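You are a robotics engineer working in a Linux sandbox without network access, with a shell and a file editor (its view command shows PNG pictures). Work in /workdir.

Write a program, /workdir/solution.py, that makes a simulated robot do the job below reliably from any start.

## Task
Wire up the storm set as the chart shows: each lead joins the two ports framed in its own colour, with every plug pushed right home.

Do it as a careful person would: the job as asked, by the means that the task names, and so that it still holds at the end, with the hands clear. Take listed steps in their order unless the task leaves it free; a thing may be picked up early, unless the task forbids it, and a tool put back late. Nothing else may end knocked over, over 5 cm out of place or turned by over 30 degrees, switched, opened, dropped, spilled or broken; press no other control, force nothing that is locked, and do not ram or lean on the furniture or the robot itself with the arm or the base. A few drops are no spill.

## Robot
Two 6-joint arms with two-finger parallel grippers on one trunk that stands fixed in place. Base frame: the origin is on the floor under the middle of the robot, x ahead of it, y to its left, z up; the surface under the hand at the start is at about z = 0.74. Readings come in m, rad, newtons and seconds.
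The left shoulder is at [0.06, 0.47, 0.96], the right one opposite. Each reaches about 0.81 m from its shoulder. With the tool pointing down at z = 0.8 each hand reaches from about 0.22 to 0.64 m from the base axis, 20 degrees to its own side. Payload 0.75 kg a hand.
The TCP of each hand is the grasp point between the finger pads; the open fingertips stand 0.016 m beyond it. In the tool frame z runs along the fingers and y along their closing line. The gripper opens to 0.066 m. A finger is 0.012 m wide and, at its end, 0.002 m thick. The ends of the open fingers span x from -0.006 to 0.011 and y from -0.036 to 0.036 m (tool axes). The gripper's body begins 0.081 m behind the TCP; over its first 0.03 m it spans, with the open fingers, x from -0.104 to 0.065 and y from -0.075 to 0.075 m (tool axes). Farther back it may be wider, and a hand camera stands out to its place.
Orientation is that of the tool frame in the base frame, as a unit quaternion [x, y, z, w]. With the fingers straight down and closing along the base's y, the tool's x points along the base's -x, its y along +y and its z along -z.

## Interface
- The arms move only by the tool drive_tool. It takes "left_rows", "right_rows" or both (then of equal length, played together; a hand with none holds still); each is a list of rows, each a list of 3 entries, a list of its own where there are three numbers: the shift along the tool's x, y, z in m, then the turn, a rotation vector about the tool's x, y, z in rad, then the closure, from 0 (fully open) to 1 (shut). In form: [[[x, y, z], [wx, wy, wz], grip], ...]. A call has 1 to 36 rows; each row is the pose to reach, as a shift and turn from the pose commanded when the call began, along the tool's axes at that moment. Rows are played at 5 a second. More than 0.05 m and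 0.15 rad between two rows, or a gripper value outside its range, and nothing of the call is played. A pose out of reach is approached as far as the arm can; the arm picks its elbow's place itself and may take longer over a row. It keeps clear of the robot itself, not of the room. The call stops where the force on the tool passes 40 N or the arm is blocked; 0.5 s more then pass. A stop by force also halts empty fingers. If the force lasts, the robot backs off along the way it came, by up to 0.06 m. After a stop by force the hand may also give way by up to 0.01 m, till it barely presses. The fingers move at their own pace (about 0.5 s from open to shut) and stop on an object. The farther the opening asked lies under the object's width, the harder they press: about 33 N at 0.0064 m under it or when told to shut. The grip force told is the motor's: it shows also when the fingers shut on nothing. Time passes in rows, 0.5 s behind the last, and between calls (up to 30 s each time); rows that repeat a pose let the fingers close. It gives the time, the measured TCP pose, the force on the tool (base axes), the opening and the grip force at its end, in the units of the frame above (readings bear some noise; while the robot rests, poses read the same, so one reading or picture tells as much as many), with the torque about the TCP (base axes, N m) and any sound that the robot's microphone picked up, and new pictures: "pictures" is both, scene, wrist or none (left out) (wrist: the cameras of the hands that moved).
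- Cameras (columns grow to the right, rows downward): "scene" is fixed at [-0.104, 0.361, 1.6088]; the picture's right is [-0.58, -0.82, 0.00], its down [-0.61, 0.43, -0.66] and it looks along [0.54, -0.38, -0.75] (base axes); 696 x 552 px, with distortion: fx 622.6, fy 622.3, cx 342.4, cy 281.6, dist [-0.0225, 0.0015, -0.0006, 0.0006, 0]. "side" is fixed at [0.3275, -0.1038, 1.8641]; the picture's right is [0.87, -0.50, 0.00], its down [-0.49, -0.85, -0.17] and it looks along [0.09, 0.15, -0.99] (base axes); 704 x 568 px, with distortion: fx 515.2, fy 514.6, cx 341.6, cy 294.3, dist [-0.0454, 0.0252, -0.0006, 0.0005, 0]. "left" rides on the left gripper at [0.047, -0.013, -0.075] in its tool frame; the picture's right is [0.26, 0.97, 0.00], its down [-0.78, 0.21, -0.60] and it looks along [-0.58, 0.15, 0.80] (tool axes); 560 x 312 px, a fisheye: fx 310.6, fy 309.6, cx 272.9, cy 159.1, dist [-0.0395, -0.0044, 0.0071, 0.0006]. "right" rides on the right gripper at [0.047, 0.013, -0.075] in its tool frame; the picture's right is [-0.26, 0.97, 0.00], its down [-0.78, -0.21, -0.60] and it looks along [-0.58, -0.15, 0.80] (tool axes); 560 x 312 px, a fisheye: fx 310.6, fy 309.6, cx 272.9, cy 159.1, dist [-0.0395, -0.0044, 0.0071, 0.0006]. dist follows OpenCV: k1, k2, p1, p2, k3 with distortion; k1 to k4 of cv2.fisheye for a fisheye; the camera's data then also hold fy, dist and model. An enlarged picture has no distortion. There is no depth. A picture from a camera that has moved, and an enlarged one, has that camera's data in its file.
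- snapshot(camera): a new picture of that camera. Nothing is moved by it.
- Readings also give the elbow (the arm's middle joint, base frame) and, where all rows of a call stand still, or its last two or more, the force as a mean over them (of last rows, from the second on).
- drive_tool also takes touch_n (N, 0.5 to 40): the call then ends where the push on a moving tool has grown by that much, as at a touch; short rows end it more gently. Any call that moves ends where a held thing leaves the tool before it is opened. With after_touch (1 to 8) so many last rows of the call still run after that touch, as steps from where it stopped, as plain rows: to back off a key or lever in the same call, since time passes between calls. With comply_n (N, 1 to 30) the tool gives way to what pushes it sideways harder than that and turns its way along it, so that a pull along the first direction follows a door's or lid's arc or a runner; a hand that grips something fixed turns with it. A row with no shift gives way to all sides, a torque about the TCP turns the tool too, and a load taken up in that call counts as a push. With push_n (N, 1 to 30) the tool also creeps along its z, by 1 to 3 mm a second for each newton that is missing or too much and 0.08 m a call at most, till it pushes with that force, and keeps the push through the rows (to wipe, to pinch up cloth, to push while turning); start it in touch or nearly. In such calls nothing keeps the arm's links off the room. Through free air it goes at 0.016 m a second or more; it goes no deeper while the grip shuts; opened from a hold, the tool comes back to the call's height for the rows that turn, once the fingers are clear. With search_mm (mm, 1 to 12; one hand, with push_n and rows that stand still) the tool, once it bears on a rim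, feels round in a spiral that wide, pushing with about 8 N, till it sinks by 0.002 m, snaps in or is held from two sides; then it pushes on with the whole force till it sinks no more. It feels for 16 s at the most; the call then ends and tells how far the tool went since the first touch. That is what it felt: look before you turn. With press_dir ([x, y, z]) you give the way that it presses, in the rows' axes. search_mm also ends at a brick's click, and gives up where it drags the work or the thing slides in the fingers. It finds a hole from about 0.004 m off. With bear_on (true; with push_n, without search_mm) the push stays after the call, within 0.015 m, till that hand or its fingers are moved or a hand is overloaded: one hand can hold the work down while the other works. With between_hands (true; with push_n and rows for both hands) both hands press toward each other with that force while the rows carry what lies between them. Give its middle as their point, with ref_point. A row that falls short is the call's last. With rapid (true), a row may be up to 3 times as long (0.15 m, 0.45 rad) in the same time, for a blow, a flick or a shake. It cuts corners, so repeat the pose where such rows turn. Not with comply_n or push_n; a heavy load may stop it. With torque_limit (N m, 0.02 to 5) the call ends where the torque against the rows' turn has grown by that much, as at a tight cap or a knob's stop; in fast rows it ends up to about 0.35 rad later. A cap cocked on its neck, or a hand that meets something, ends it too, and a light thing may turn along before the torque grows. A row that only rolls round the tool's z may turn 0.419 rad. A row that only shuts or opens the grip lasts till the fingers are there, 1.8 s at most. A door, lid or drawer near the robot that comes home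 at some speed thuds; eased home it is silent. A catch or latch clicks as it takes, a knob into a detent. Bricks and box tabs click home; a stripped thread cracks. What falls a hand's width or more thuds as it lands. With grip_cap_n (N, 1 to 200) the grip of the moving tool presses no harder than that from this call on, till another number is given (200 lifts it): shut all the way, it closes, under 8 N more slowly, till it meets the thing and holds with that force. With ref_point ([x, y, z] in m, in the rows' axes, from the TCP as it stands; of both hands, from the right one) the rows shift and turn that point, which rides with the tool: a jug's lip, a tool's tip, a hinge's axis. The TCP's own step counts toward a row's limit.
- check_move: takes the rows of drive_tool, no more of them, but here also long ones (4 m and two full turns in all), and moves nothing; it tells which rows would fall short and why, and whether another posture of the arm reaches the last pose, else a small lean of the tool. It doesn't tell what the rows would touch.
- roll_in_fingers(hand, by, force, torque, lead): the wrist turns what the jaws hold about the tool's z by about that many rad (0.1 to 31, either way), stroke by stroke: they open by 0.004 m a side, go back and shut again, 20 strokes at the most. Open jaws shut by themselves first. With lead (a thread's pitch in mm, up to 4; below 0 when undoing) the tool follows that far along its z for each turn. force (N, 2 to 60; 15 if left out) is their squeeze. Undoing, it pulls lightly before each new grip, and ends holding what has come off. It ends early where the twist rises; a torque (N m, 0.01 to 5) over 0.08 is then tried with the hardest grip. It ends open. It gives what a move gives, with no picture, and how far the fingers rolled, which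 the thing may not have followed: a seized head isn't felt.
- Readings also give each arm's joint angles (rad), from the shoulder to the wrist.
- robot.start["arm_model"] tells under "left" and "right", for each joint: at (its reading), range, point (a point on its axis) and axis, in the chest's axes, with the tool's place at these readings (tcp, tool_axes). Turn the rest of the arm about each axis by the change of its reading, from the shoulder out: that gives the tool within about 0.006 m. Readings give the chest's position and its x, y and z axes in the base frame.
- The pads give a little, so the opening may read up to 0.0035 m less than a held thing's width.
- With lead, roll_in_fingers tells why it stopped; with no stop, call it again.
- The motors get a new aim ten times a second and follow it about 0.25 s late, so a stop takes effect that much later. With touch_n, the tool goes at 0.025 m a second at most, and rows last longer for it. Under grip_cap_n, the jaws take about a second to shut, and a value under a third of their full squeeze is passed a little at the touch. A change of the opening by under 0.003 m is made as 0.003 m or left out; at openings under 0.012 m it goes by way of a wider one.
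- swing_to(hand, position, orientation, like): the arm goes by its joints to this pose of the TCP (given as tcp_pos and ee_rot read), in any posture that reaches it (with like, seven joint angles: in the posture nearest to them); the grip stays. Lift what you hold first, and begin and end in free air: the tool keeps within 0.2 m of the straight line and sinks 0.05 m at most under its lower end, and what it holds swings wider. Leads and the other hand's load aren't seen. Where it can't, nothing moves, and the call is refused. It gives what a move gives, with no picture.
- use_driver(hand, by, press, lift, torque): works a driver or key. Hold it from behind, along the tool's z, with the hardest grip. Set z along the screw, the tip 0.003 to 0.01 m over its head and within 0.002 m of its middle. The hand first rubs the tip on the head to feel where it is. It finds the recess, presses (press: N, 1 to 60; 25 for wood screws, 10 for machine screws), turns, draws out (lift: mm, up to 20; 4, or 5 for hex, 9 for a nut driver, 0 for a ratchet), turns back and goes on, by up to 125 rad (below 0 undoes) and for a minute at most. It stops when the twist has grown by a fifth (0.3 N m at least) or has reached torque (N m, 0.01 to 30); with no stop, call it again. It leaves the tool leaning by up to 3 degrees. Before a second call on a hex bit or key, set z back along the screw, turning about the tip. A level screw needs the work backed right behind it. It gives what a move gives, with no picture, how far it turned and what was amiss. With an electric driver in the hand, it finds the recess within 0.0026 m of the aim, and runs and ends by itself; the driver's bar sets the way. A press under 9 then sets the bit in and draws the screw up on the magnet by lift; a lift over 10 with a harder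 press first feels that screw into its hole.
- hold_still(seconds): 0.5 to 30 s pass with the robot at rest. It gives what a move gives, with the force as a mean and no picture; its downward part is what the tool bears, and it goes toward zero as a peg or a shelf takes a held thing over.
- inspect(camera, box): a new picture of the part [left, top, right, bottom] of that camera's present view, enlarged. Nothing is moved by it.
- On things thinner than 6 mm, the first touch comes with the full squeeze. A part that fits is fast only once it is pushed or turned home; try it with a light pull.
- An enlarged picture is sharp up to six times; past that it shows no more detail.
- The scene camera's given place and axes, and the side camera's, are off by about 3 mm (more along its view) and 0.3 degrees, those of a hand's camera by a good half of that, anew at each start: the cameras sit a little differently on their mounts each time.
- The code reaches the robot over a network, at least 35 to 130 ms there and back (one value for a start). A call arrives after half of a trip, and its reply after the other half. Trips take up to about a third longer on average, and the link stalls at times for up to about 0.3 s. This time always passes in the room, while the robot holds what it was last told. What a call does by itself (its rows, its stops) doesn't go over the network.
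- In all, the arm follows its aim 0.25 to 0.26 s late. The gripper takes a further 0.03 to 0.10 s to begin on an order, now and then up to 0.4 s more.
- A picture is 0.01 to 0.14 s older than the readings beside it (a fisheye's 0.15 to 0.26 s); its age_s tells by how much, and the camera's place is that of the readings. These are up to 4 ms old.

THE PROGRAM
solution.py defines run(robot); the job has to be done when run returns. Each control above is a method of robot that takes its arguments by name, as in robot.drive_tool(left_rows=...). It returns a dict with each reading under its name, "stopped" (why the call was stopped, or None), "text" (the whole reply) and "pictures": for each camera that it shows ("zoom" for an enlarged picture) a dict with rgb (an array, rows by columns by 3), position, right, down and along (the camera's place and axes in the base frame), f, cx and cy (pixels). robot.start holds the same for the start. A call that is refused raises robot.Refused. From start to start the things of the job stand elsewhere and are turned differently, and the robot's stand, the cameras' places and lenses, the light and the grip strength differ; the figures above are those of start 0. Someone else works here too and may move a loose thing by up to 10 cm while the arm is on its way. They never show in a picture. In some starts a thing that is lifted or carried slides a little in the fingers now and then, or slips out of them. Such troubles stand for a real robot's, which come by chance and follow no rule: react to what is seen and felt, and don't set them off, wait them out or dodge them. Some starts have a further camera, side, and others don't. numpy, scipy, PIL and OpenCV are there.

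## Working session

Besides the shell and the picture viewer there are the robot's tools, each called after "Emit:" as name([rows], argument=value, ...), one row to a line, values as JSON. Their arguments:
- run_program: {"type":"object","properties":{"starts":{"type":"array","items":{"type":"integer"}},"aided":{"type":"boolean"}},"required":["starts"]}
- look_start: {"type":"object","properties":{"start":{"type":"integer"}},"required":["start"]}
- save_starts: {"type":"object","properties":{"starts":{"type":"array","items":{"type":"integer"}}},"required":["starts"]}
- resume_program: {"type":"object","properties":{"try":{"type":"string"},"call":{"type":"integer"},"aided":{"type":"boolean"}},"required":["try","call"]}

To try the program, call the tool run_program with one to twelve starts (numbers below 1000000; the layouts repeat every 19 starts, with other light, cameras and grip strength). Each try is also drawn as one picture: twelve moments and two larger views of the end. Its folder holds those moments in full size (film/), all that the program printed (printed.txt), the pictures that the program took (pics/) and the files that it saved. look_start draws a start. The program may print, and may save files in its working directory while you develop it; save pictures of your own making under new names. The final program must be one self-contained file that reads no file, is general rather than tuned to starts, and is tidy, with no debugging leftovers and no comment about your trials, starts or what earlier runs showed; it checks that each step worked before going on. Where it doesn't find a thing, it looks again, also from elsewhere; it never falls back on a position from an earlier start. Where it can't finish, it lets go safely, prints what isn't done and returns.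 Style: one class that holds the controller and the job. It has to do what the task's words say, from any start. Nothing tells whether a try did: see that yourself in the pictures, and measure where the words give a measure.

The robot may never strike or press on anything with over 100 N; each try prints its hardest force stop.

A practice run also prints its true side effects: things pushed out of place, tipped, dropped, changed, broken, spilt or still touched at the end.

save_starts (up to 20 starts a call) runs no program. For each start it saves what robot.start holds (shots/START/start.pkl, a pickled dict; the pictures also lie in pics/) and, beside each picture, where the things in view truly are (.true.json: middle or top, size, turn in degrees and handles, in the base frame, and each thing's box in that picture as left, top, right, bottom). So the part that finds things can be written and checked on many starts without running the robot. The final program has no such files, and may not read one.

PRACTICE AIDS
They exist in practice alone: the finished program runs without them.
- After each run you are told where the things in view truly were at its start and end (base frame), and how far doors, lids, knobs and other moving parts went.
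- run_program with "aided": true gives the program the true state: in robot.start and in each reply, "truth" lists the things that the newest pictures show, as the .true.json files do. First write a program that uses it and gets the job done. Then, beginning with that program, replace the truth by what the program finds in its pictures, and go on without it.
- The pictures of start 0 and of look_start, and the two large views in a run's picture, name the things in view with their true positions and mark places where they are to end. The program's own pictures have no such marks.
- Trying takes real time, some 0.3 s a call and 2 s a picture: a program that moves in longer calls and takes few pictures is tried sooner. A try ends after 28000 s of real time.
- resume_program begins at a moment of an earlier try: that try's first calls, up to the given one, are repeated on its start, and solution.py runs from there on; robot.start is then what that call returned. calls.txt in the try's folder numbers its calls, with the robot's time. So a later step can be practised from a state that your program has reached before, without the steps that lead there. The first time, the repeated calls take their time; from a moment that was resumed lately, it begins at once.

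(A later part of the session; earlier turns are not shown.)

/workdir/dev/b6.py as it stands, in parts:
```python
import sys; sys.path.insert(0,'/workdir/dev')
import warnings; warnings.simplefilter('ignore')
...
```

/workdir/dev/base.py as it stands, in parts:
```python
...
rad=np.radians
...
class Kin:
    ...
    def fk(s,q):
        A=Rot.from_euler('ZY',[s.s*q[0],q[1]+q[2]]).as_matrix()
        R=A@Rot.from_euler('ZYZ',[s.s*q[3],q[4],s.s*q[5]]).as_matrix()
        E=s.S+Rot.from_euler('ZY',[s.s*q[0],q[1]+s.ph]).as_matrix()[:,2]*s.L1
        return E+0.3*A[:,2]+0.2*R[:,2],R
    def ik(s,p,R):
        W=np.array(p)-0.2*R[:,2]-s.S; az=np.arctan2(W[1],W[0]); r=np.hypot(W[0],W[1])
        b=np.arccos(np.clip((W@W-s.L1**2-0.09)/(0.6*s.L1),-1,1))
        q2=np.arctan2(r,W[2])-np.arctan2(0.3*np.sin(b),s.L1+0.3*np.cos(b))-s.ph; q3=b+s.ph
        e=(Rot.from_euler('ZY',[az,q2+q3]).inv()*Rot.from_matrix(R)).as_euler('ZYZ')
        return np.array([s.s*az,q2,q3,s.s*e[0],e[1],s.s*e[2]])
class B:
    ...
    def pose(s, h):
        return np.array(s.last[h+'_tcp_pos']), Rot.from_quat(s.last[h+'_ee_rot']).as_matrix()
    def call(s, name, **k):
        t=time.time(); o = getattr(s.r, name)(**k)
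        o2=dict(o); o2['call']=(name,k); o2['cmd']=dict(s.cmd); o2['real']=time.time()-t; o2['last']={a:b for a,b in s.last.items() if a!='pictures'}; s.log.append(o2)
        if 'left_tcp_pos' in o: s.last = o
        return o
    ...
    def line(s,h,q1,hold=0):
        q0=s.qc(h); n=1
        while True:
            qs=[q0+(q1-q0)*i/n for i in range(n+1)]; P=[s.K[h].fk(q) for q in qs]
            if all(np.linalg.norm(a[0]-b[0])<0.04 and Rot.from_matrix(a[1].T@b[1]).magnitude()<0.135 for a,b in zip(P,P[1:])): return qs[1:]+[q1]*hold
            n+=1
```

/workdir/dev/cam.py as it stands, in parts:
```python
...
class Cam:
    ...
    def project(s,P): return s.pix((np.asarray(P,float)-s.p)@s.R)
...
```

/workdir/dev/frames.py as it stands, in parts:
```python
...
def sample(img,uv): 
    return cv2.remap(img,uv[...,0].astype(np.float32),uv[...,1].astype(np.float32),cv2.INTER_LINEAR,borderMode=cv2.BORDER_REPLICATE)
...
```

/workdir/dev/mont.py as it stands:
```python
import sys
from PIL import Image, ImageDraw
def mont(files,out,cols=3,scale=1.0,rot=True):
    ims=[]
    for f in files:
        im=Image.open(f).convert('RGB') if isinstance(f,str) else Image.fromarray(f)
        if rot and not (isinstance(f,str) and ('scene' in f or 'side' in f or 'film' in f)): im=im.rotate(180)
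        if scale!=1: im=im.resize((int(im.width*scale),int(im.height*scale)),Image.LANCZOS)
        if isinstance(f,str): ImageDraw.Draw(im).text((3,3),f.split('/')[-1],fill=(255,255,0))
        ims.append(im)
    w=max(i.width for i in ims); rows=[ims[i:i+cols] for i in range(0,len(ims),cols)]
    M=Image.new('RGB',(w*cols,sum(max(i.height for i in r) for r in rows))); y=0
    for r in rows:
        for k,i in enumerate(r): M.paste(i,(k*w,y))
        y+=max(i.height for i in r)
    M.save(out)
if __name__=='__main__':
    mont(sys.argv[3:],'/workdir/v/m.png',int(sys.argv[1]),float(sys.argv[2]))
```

View /workdir/v/m.png

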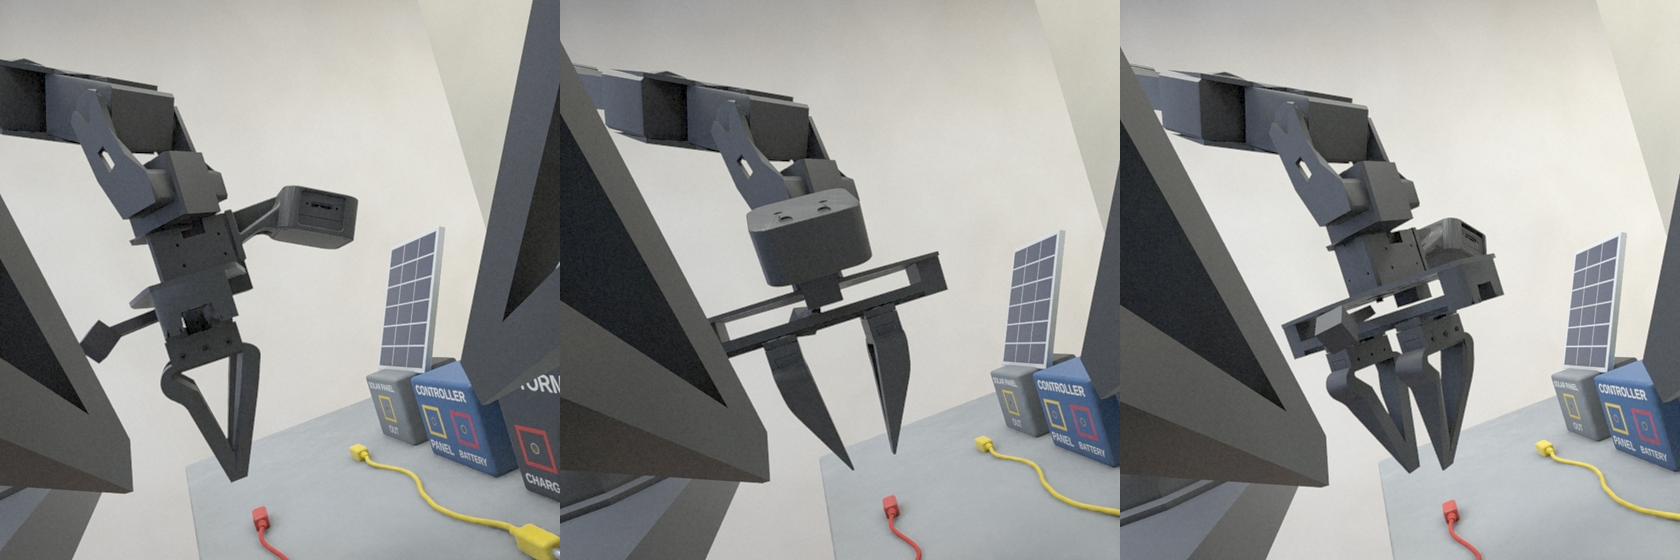

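View /workdir/v/n.png

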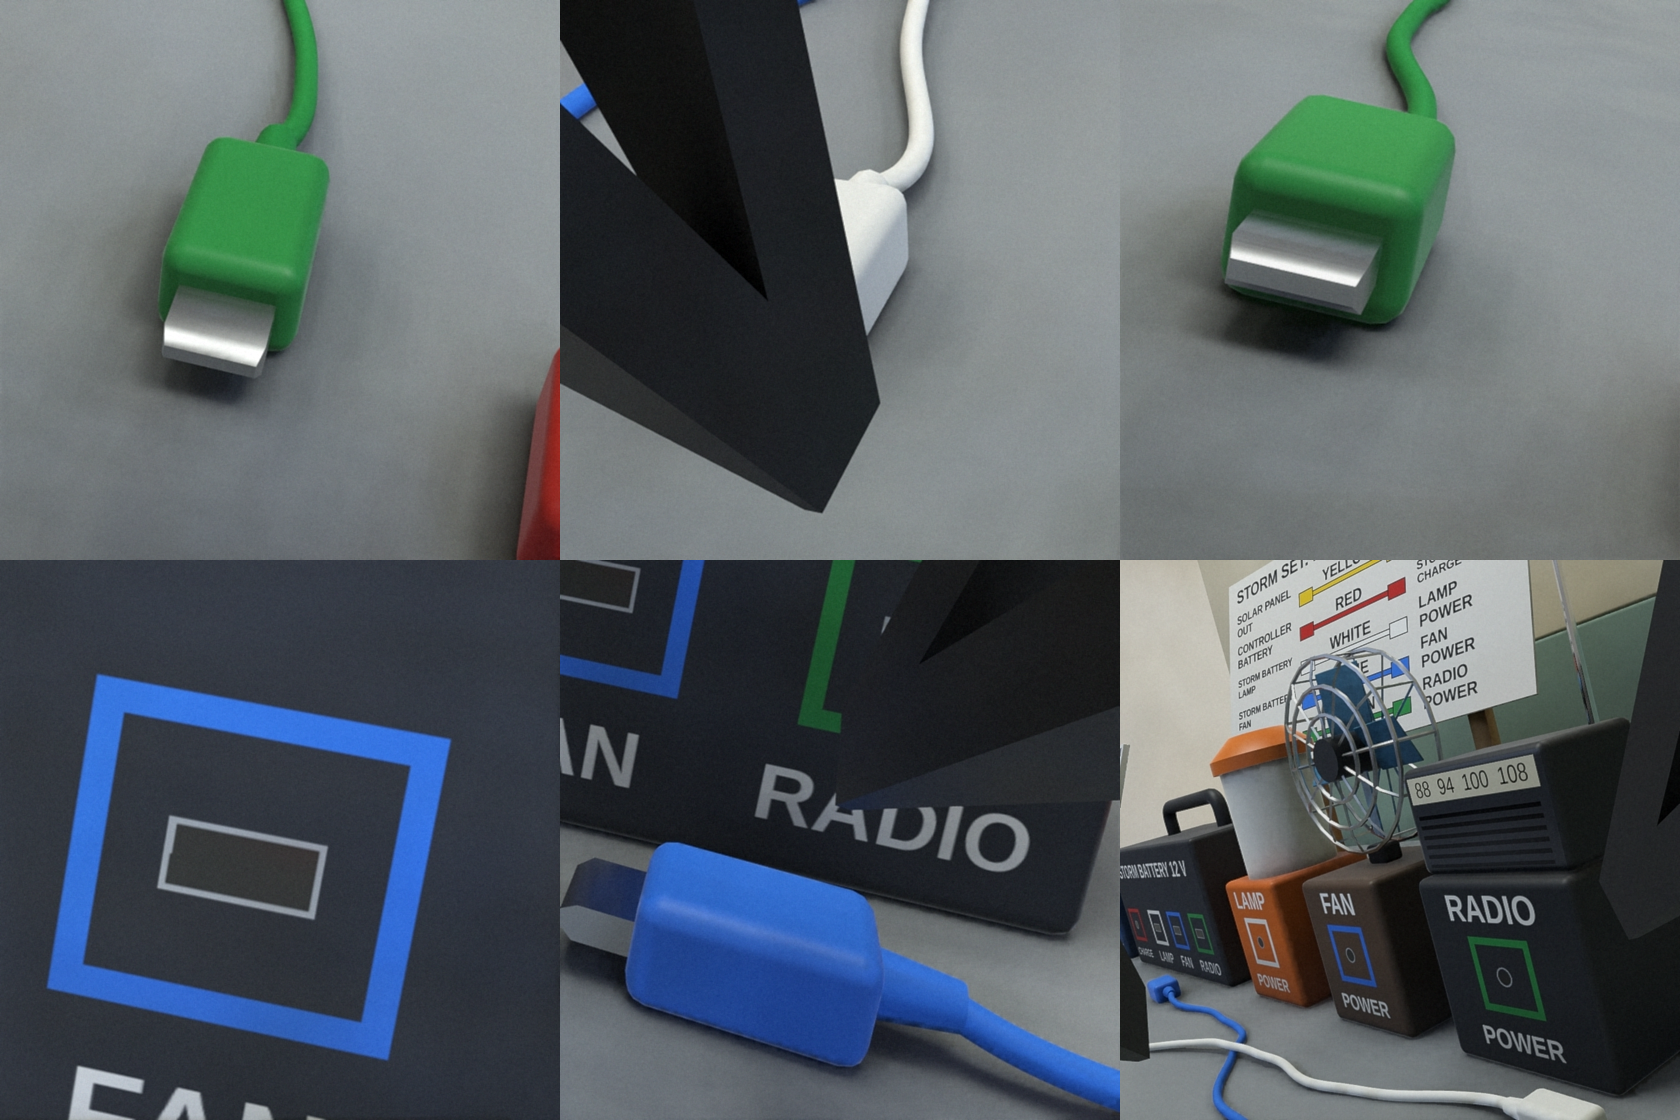

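```bash
cd /workdir; cat > dev/b7.py <<'E'
import sys; sys.path.insert(0,'/workdir/dev')
from base import *
from cam import Cam
from frames import sample
DQ={'left':rad([-0.1,-0.4,0.7,-1.4,-0.1,0.4]),'right':rad([0.4,0.1,-0.2,1.1,-2.0,5.6])}
def true_pose(o,h):
    p,R=np.array(o[h+'_tcp_pos']),Rot.from_quat(o[h+'_ee_rot']).as_matrix(); K=Kin(h); return (p,R),K.fk(K.ik(p,R)+DQ[h])
def true_cam(o,h):
    c=Cam(o['pictures']['zoom']); (p,R),(p1,R1)=true_pose(o['last'],h); c.p=p1+R1@R.T@(c.p-p); c.R=R1@R.T@c.R; return c
if __name__=='__main__':
  L=pickle.load(open('/workdir/runs/009_start0/log.pkl','rb'))
  Z=[o for o in L[1:] if 'zoom' in o.get('pictures',{})]; out=[]
  for o,ax,off in ((Z[0],0,0.0),(Z[1],1,0.0)):
    c=true_cam(o,'right'); _,(p,R)=true_pose(o['last'],'left')
    V,U=np.meshgrid(np.arange(-0.26,0.03,0.0003),np.arange(-0.13,0.13,0.0003),indexing='ij'); P=np.zeros(U.shape+(3,)); P[...,ax]=U; P[...,2]=V; P[...,1-ax]=off
    im=(255*(sample(c.rgb,c.project(P@R.T+p))/255)**0.55).astype(np.uint8)[...,::-1].copy()
    for u in np.arange(-0.12,0.121,0.02): x=int((u+0.13)/0.0003); cv2.line(im,(x,0),(x,2000),(0,0,255),1); cv2.putText(im,'%d'%round(u*1e3),(x+2,12),0,0.45,(255,0,0))
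    for v in np.arange(-0.24,0.021,0.02): y=int((v+0.26)/0.0003); cv2.line(im,(0,y),(2000,y),(0,0,255),1); cv2.putText(im,'%d'%round(v*1e3),(2,y-2),0,0.45,(255,0,0))
    out.append(im); print(R.T@(c.p-p))
  cv2.imwrite('v/m.png',np.hstack(out))
E
python3 dev/b7.py
```

```text
[ 0.0126 -0.3217 -0.0752]
[-0.3216 -0.0137 -0.076 ]
```

View /workdir/v/m.png

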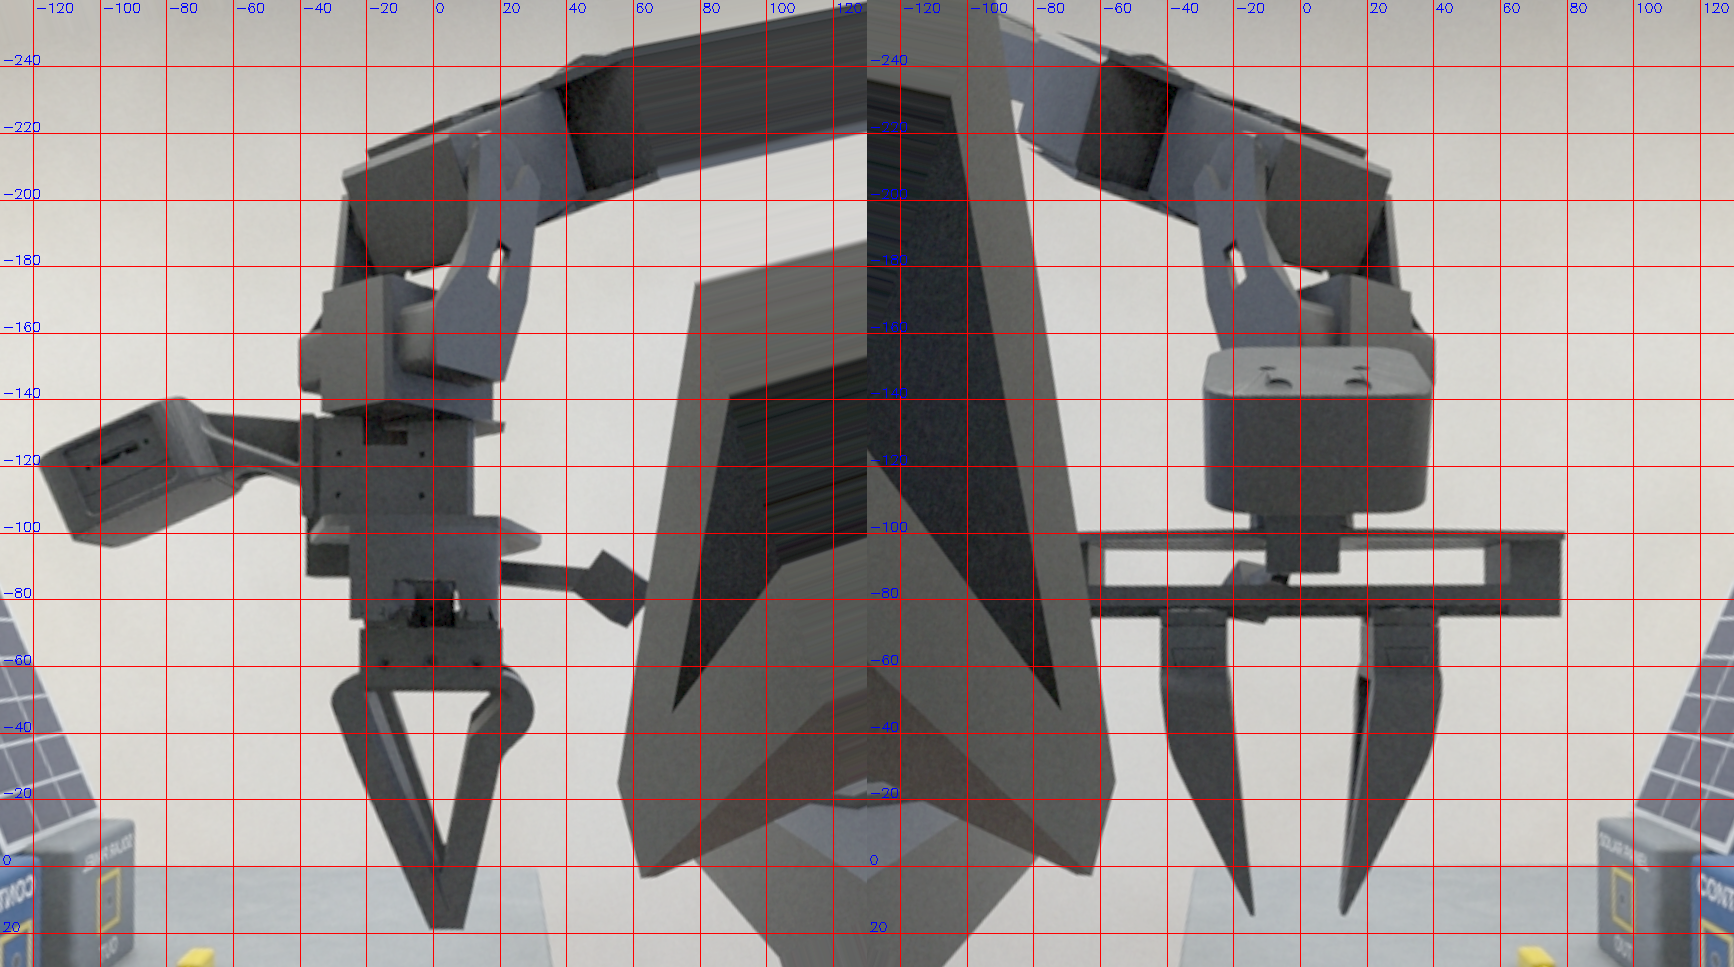

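```bash
cd /workdir; ls shots/0 shots/0/pics; python3 - <<'E'
import json,glob,numpy as np
print(json.load(open(glob.glob('/workdir/shots/0/pics/*scene*.true.json')[0]))) if 0 else 0
for s in range(19):
    T={}
    for f in glob.glob(f'/workdir/shots/{s}/**/*.true.json',recursive=True):
        d=json.load(open(f)); d=d if isinstance(d,list) else d.get('things',d)
        for t in d:
            k=(t['name'],tuple(t.get('middle',t.get('top')))); T[k]=t
    ch=[k[1] for k in T if 'chart' in k[0]]
    print(s,ch,' '.join('%s%s(%.0f,%.0f,%.0f)'%(k[0][0],k[0].split()[1][0],k[1][0]*1e3,k[1][1]*1e3,(t.get('turn',t.get('yaw',t.get('yaw_deg',0)))+90+180)%360-180) for k,t in sorted(T.items()) if 'plug' in k[0]))
print(list(T.values())[0])
E
```

```text
shots/0:
pics
start.pkl

shots/0/pics:
000_left.json
000_left.png
000_left.true.json
000_right.json
000_right.png
000_right.true.json
000_scene.json
000_scene.png
000_scene.true.json
000_side.json
000_side.png
000_side.true.jsonTraceback (most recent call last):
  File "<stdin>", line 8, in <module>
TypeError: 'NoneType' object is not iterable
```

```bash
cd /workdir; head -c 900 shots/0/pics/000_scene.true.json
```

```text
{"time_s": 0.0, "things": [{"name": "yellow lead", "centre": [0.476, 0.256, 0.743], "corners": [[0.477, 0.129, 0.747], [0.474, 0.382, 0.747], [0.474, 0.382, 0.747], [0.477, 0.129, 0.747]], "top_z": 0.747, "box": [112, 351, 254, 433]}, {"name": "yellow round plug", "centre": [0.474, 0.404, 0.747], "size": [0.014, 0.014, 0.048], "yaw": 1.0, "tilt": 90, "foot_top_z": [0.74, 0.754]}, {"name": "yellow round plug", "centre": [0.478, 0.108, 0.747], "size": [0.014, 0.014, 0.048], "yaw": -179.0, "tilt": 90, "foot_top_z": [0.74, 0.754], "box": [253, 338, 277, 354]}, {"name": "red lead", "centre": [0.326, 0.181, 0.743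], "corners": [[0.34, 0.306, 0.747], [0.34, 0.306, 0.747], [0.312, 0.055, 0.747], [0.312, 0.055, 0.747]], "top_z": 0.747, "box": [196, 399, 347, 475]}, {"name": "red round plug", "centre": [0.343, 0.328, 0.747], "size": [0.014, 0.014, 0.048], "yaw": -6.0, "tilt": 90, "foot_top_z": [0.7
```

```bash
cd /workdir; cat > dev/truth.py <<'E'
import json,glob,numpy as np
def shot_truth(s):
    T={}
    for f in glob.glob(f'/workdir/shots/{s}/pics/*.true.json'):
        for t in json.load(open(f))['things'] or []: T[(t['name'],tuple(t['centre']))]=t
    return T
if __name__=='__main__':
  for s in range(19):
    T=shot_truth(s); ch=[k[1][:2] for k in T if 'chart' in k[0]]
    print(s,ch,' '.join('%s%s(%.0f,%.0f,%.0f)'%(k[0][0],k[0].split()[1][0],k[1][0]*1e3,k[1][1]*1e3,(t['yaw']+270)%360-180) for k,t in sorted(T.items()) if 'plug' in k[0]))
E
python3 dev/truth.py; python3 dev/mont.py 4 0.6 $(for s in 2 4 5 6 8 10 11 12; do echo shots/$s/pics/000_scene.png; done)
```

```text
0 [] bf(494,16,85) br(443,-352,-92) gf(354,7,90) gr(357,-399,-90) rr(310,33,-96) rr(343,328,84) wf(428,-22,100) wr(497,-367,-90) yr(474,404,91) yr(478,108,-89)
1 [(0.706, -0.059)] bf(358,-10,99) br(444,-353,-45) gf(311,-104,107) gr(379,-501,-80) rr(272,10,-99) rr(319,303,81) wf(433,-67,89) wr(430,-418,-91) yr(415,44,-93) yr(430,340,87)
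2 [] bf(365,-93,108) br(457,-456,-77) gf(418,-26,89) gr(353,-418,-94) rr(456,188,-100) rr(508,479,80) wf(468,-5,90) wr(470,-356,-90) yr(313,47,-105) yr(392,333,75)
3 [] bf(356,100,92) br(367,-276,-88) gf(284,-11,106) gr(395,-401,-74) rr(262,148,-94) rr(282,444,86) wf(436,54,86) wr(411,-296,-94) yr(378,457,100) yr(428,165,-80)
4 [(0.695, 0.045)] bf(429,87,75) br(335,-278,-105) gf(312,-12,88) gr(300,-418,-92) rr(295,367,92) rr(305,71,-88) wf(444,-99,90) wr(446,-450,-90) yr(360,129,-108) yr(452,410,72)
5 [(0.68, -0.05)] bf(283,-130,89) br(275,-506,-91) gf(217,-47,92) gr(231,-453,-88) rr(248,265,91) rr(252,-32,-89) wf(371,-161,86) wr(345,-511,-94) yr(327,15,-90) yr(329,311,90)
6 [] bf(402,-12,87) br(380,-388,-93) gf(332,4,86) gr(307,-401,-94) rr(386,159,-95) rr(413,454,85) wf(441,35,99) wr(493,-312,-81) yr(465,499,95) yr(488,203,-86)
7 [(0.727, 0.07)] bf(343,-18,90) br(346,-395,-90) gf(406,-68,85) gr(372,-473,-95) rr(328,140,-95) rr(354,436,85) wf(427,73,93) wr(444,-278,-87) yr(428,194,-106) yr(512,475,71)
8 [] bf(456,-131,89) br(463,-504,-87) gf(356,-71,92) gr(372,-477,-88) rr(374,84,-107) rr(461,367,73) wf(481,-57,87) wr(477,-400,-74) yr(399,-24,-108) yr(488,259,72)
9 [(0.735, 0.039)] bf(419,11,89) br(415,-365,-91) gf(361,-86,92) gr(377,-492,-88) rr(377,425,107) rr(466,141,-79) wf(484,-6,87) wr(465,-357,-93) yr(397,129,-94) yr(444,418,85)
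10 [(0.688, -0.085)] bf(333,-30,107) br(372,-401,-87) gf(292,-88,89) gr(330,-490,-80) rr(343,56,-109) rr(439,336,71) wf(423,-4,83) wr(383,-353,-95) yr(428,145,-92) yr(438,441,88)
11 [] bf(453,-104,92) br(443,-477,-91) gf(356,-10,86) gr(329,-416,-94) rr(361,484,102) rr(426,195,-79) wf(448,74,83) wr(420,-278,-93) yr(340,151,-101) yr(437,427,73)
12 [(0.734, 0.049)] bf(345,-96,95) br(375,-471,-86) gf(264,83,90) gr(262,-323,-90) rr(311,103,-93) rr(325,399,87) wf(399,-49,94) wr(424,-399,-86) yr(343,318,105) yr(419,31,-75)
13 [] bf(414,-4,88) br(403,-380,-92) gf(277,-117,93) gr(302,-523,-87) rr(276,-39,-101) rr(333,252,79) wf(448,-144,89) wr(444,-495,-91) yr(344,68,-104) yr(414,356,76)
14 [] bf(380,-29,102) br(458,-397,-78) gf(327,41,99) gr(390,-360,-81) rr(423,496,91) rr(429,200,-89) wf(486,60,87) wr(469,-290,-93) yr(400,115,-98) yr(443,408,82)
15 [] bf(341,58,88) br(327,-318,-92) gf(289,-32,96) gr(331,-436,-84) rr(318,386,108) rr(411,105,-72) wf(400,37,94) wr(426,-313,-86) yr(414,477,93) yr(427,181,-87)
16 [] bf(422,46,100) br(488,-325,-80) gf(342,44,86) gr(315,-362,-94) rr(359,201,-93) rr(374,497,87) wf(483,8,82) wr(418,-331,-92) yr(442,441,90) yr(443,145,-90)
17 [] bf(465,28,100) br(492,-345,-90) gf(310,53,97) gr(360,-350,-83) rr(341,178,-96) rr(371,473,84) wf(497,90,92) wr(470,-260,-101) yr(412,-10,-92) yr(421,287,88)
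18 [] bf(377,-83,97) br(421,-457,-83) gf(335,-55,89) gr(329,-461,-91) rr(343,387,94) rr(362,91,-86) wf(451,22,95) wr(484,-328,-85) yr(452,203,98) yr(492,-90,-82)
```

View /workdir/v/m.png

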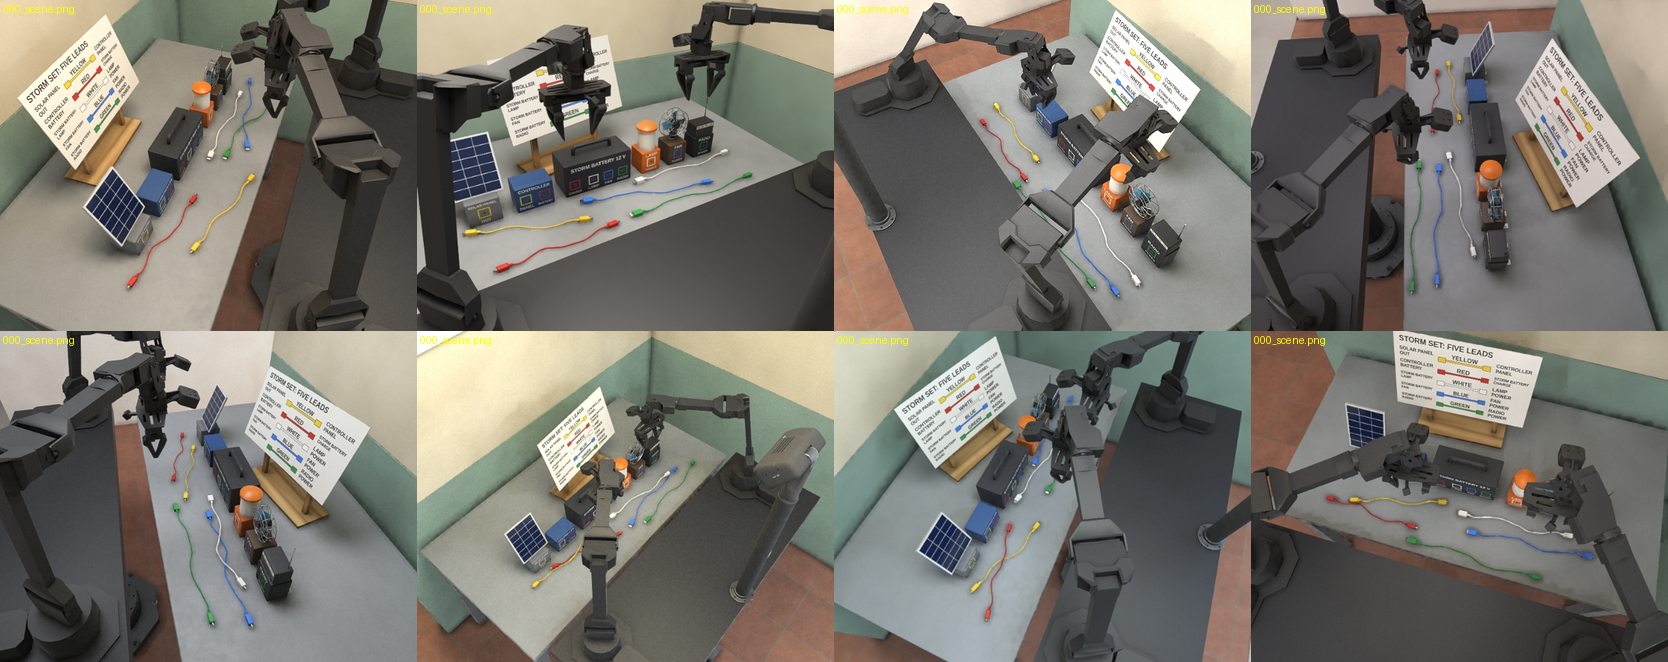

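```bash
cd /workdir; python3 - <<'E'
import pickle,cv2,numpy as np
rows=[]
for st in (0,3,7,9):
    L=pickle.load(open(f'/workdir/runs/005_start{st}/log.pkl','rb'))
    rows.append(np.hstack([L[i]['pictures'][h]['rgb'][::-1,::-1,::-1] for i,h in((5,'left'),(7,'left'),(7,'right'))]))
cv2.imwrite('v/m.png',np.vstack(rows))
E
```

```text
(no output)
```

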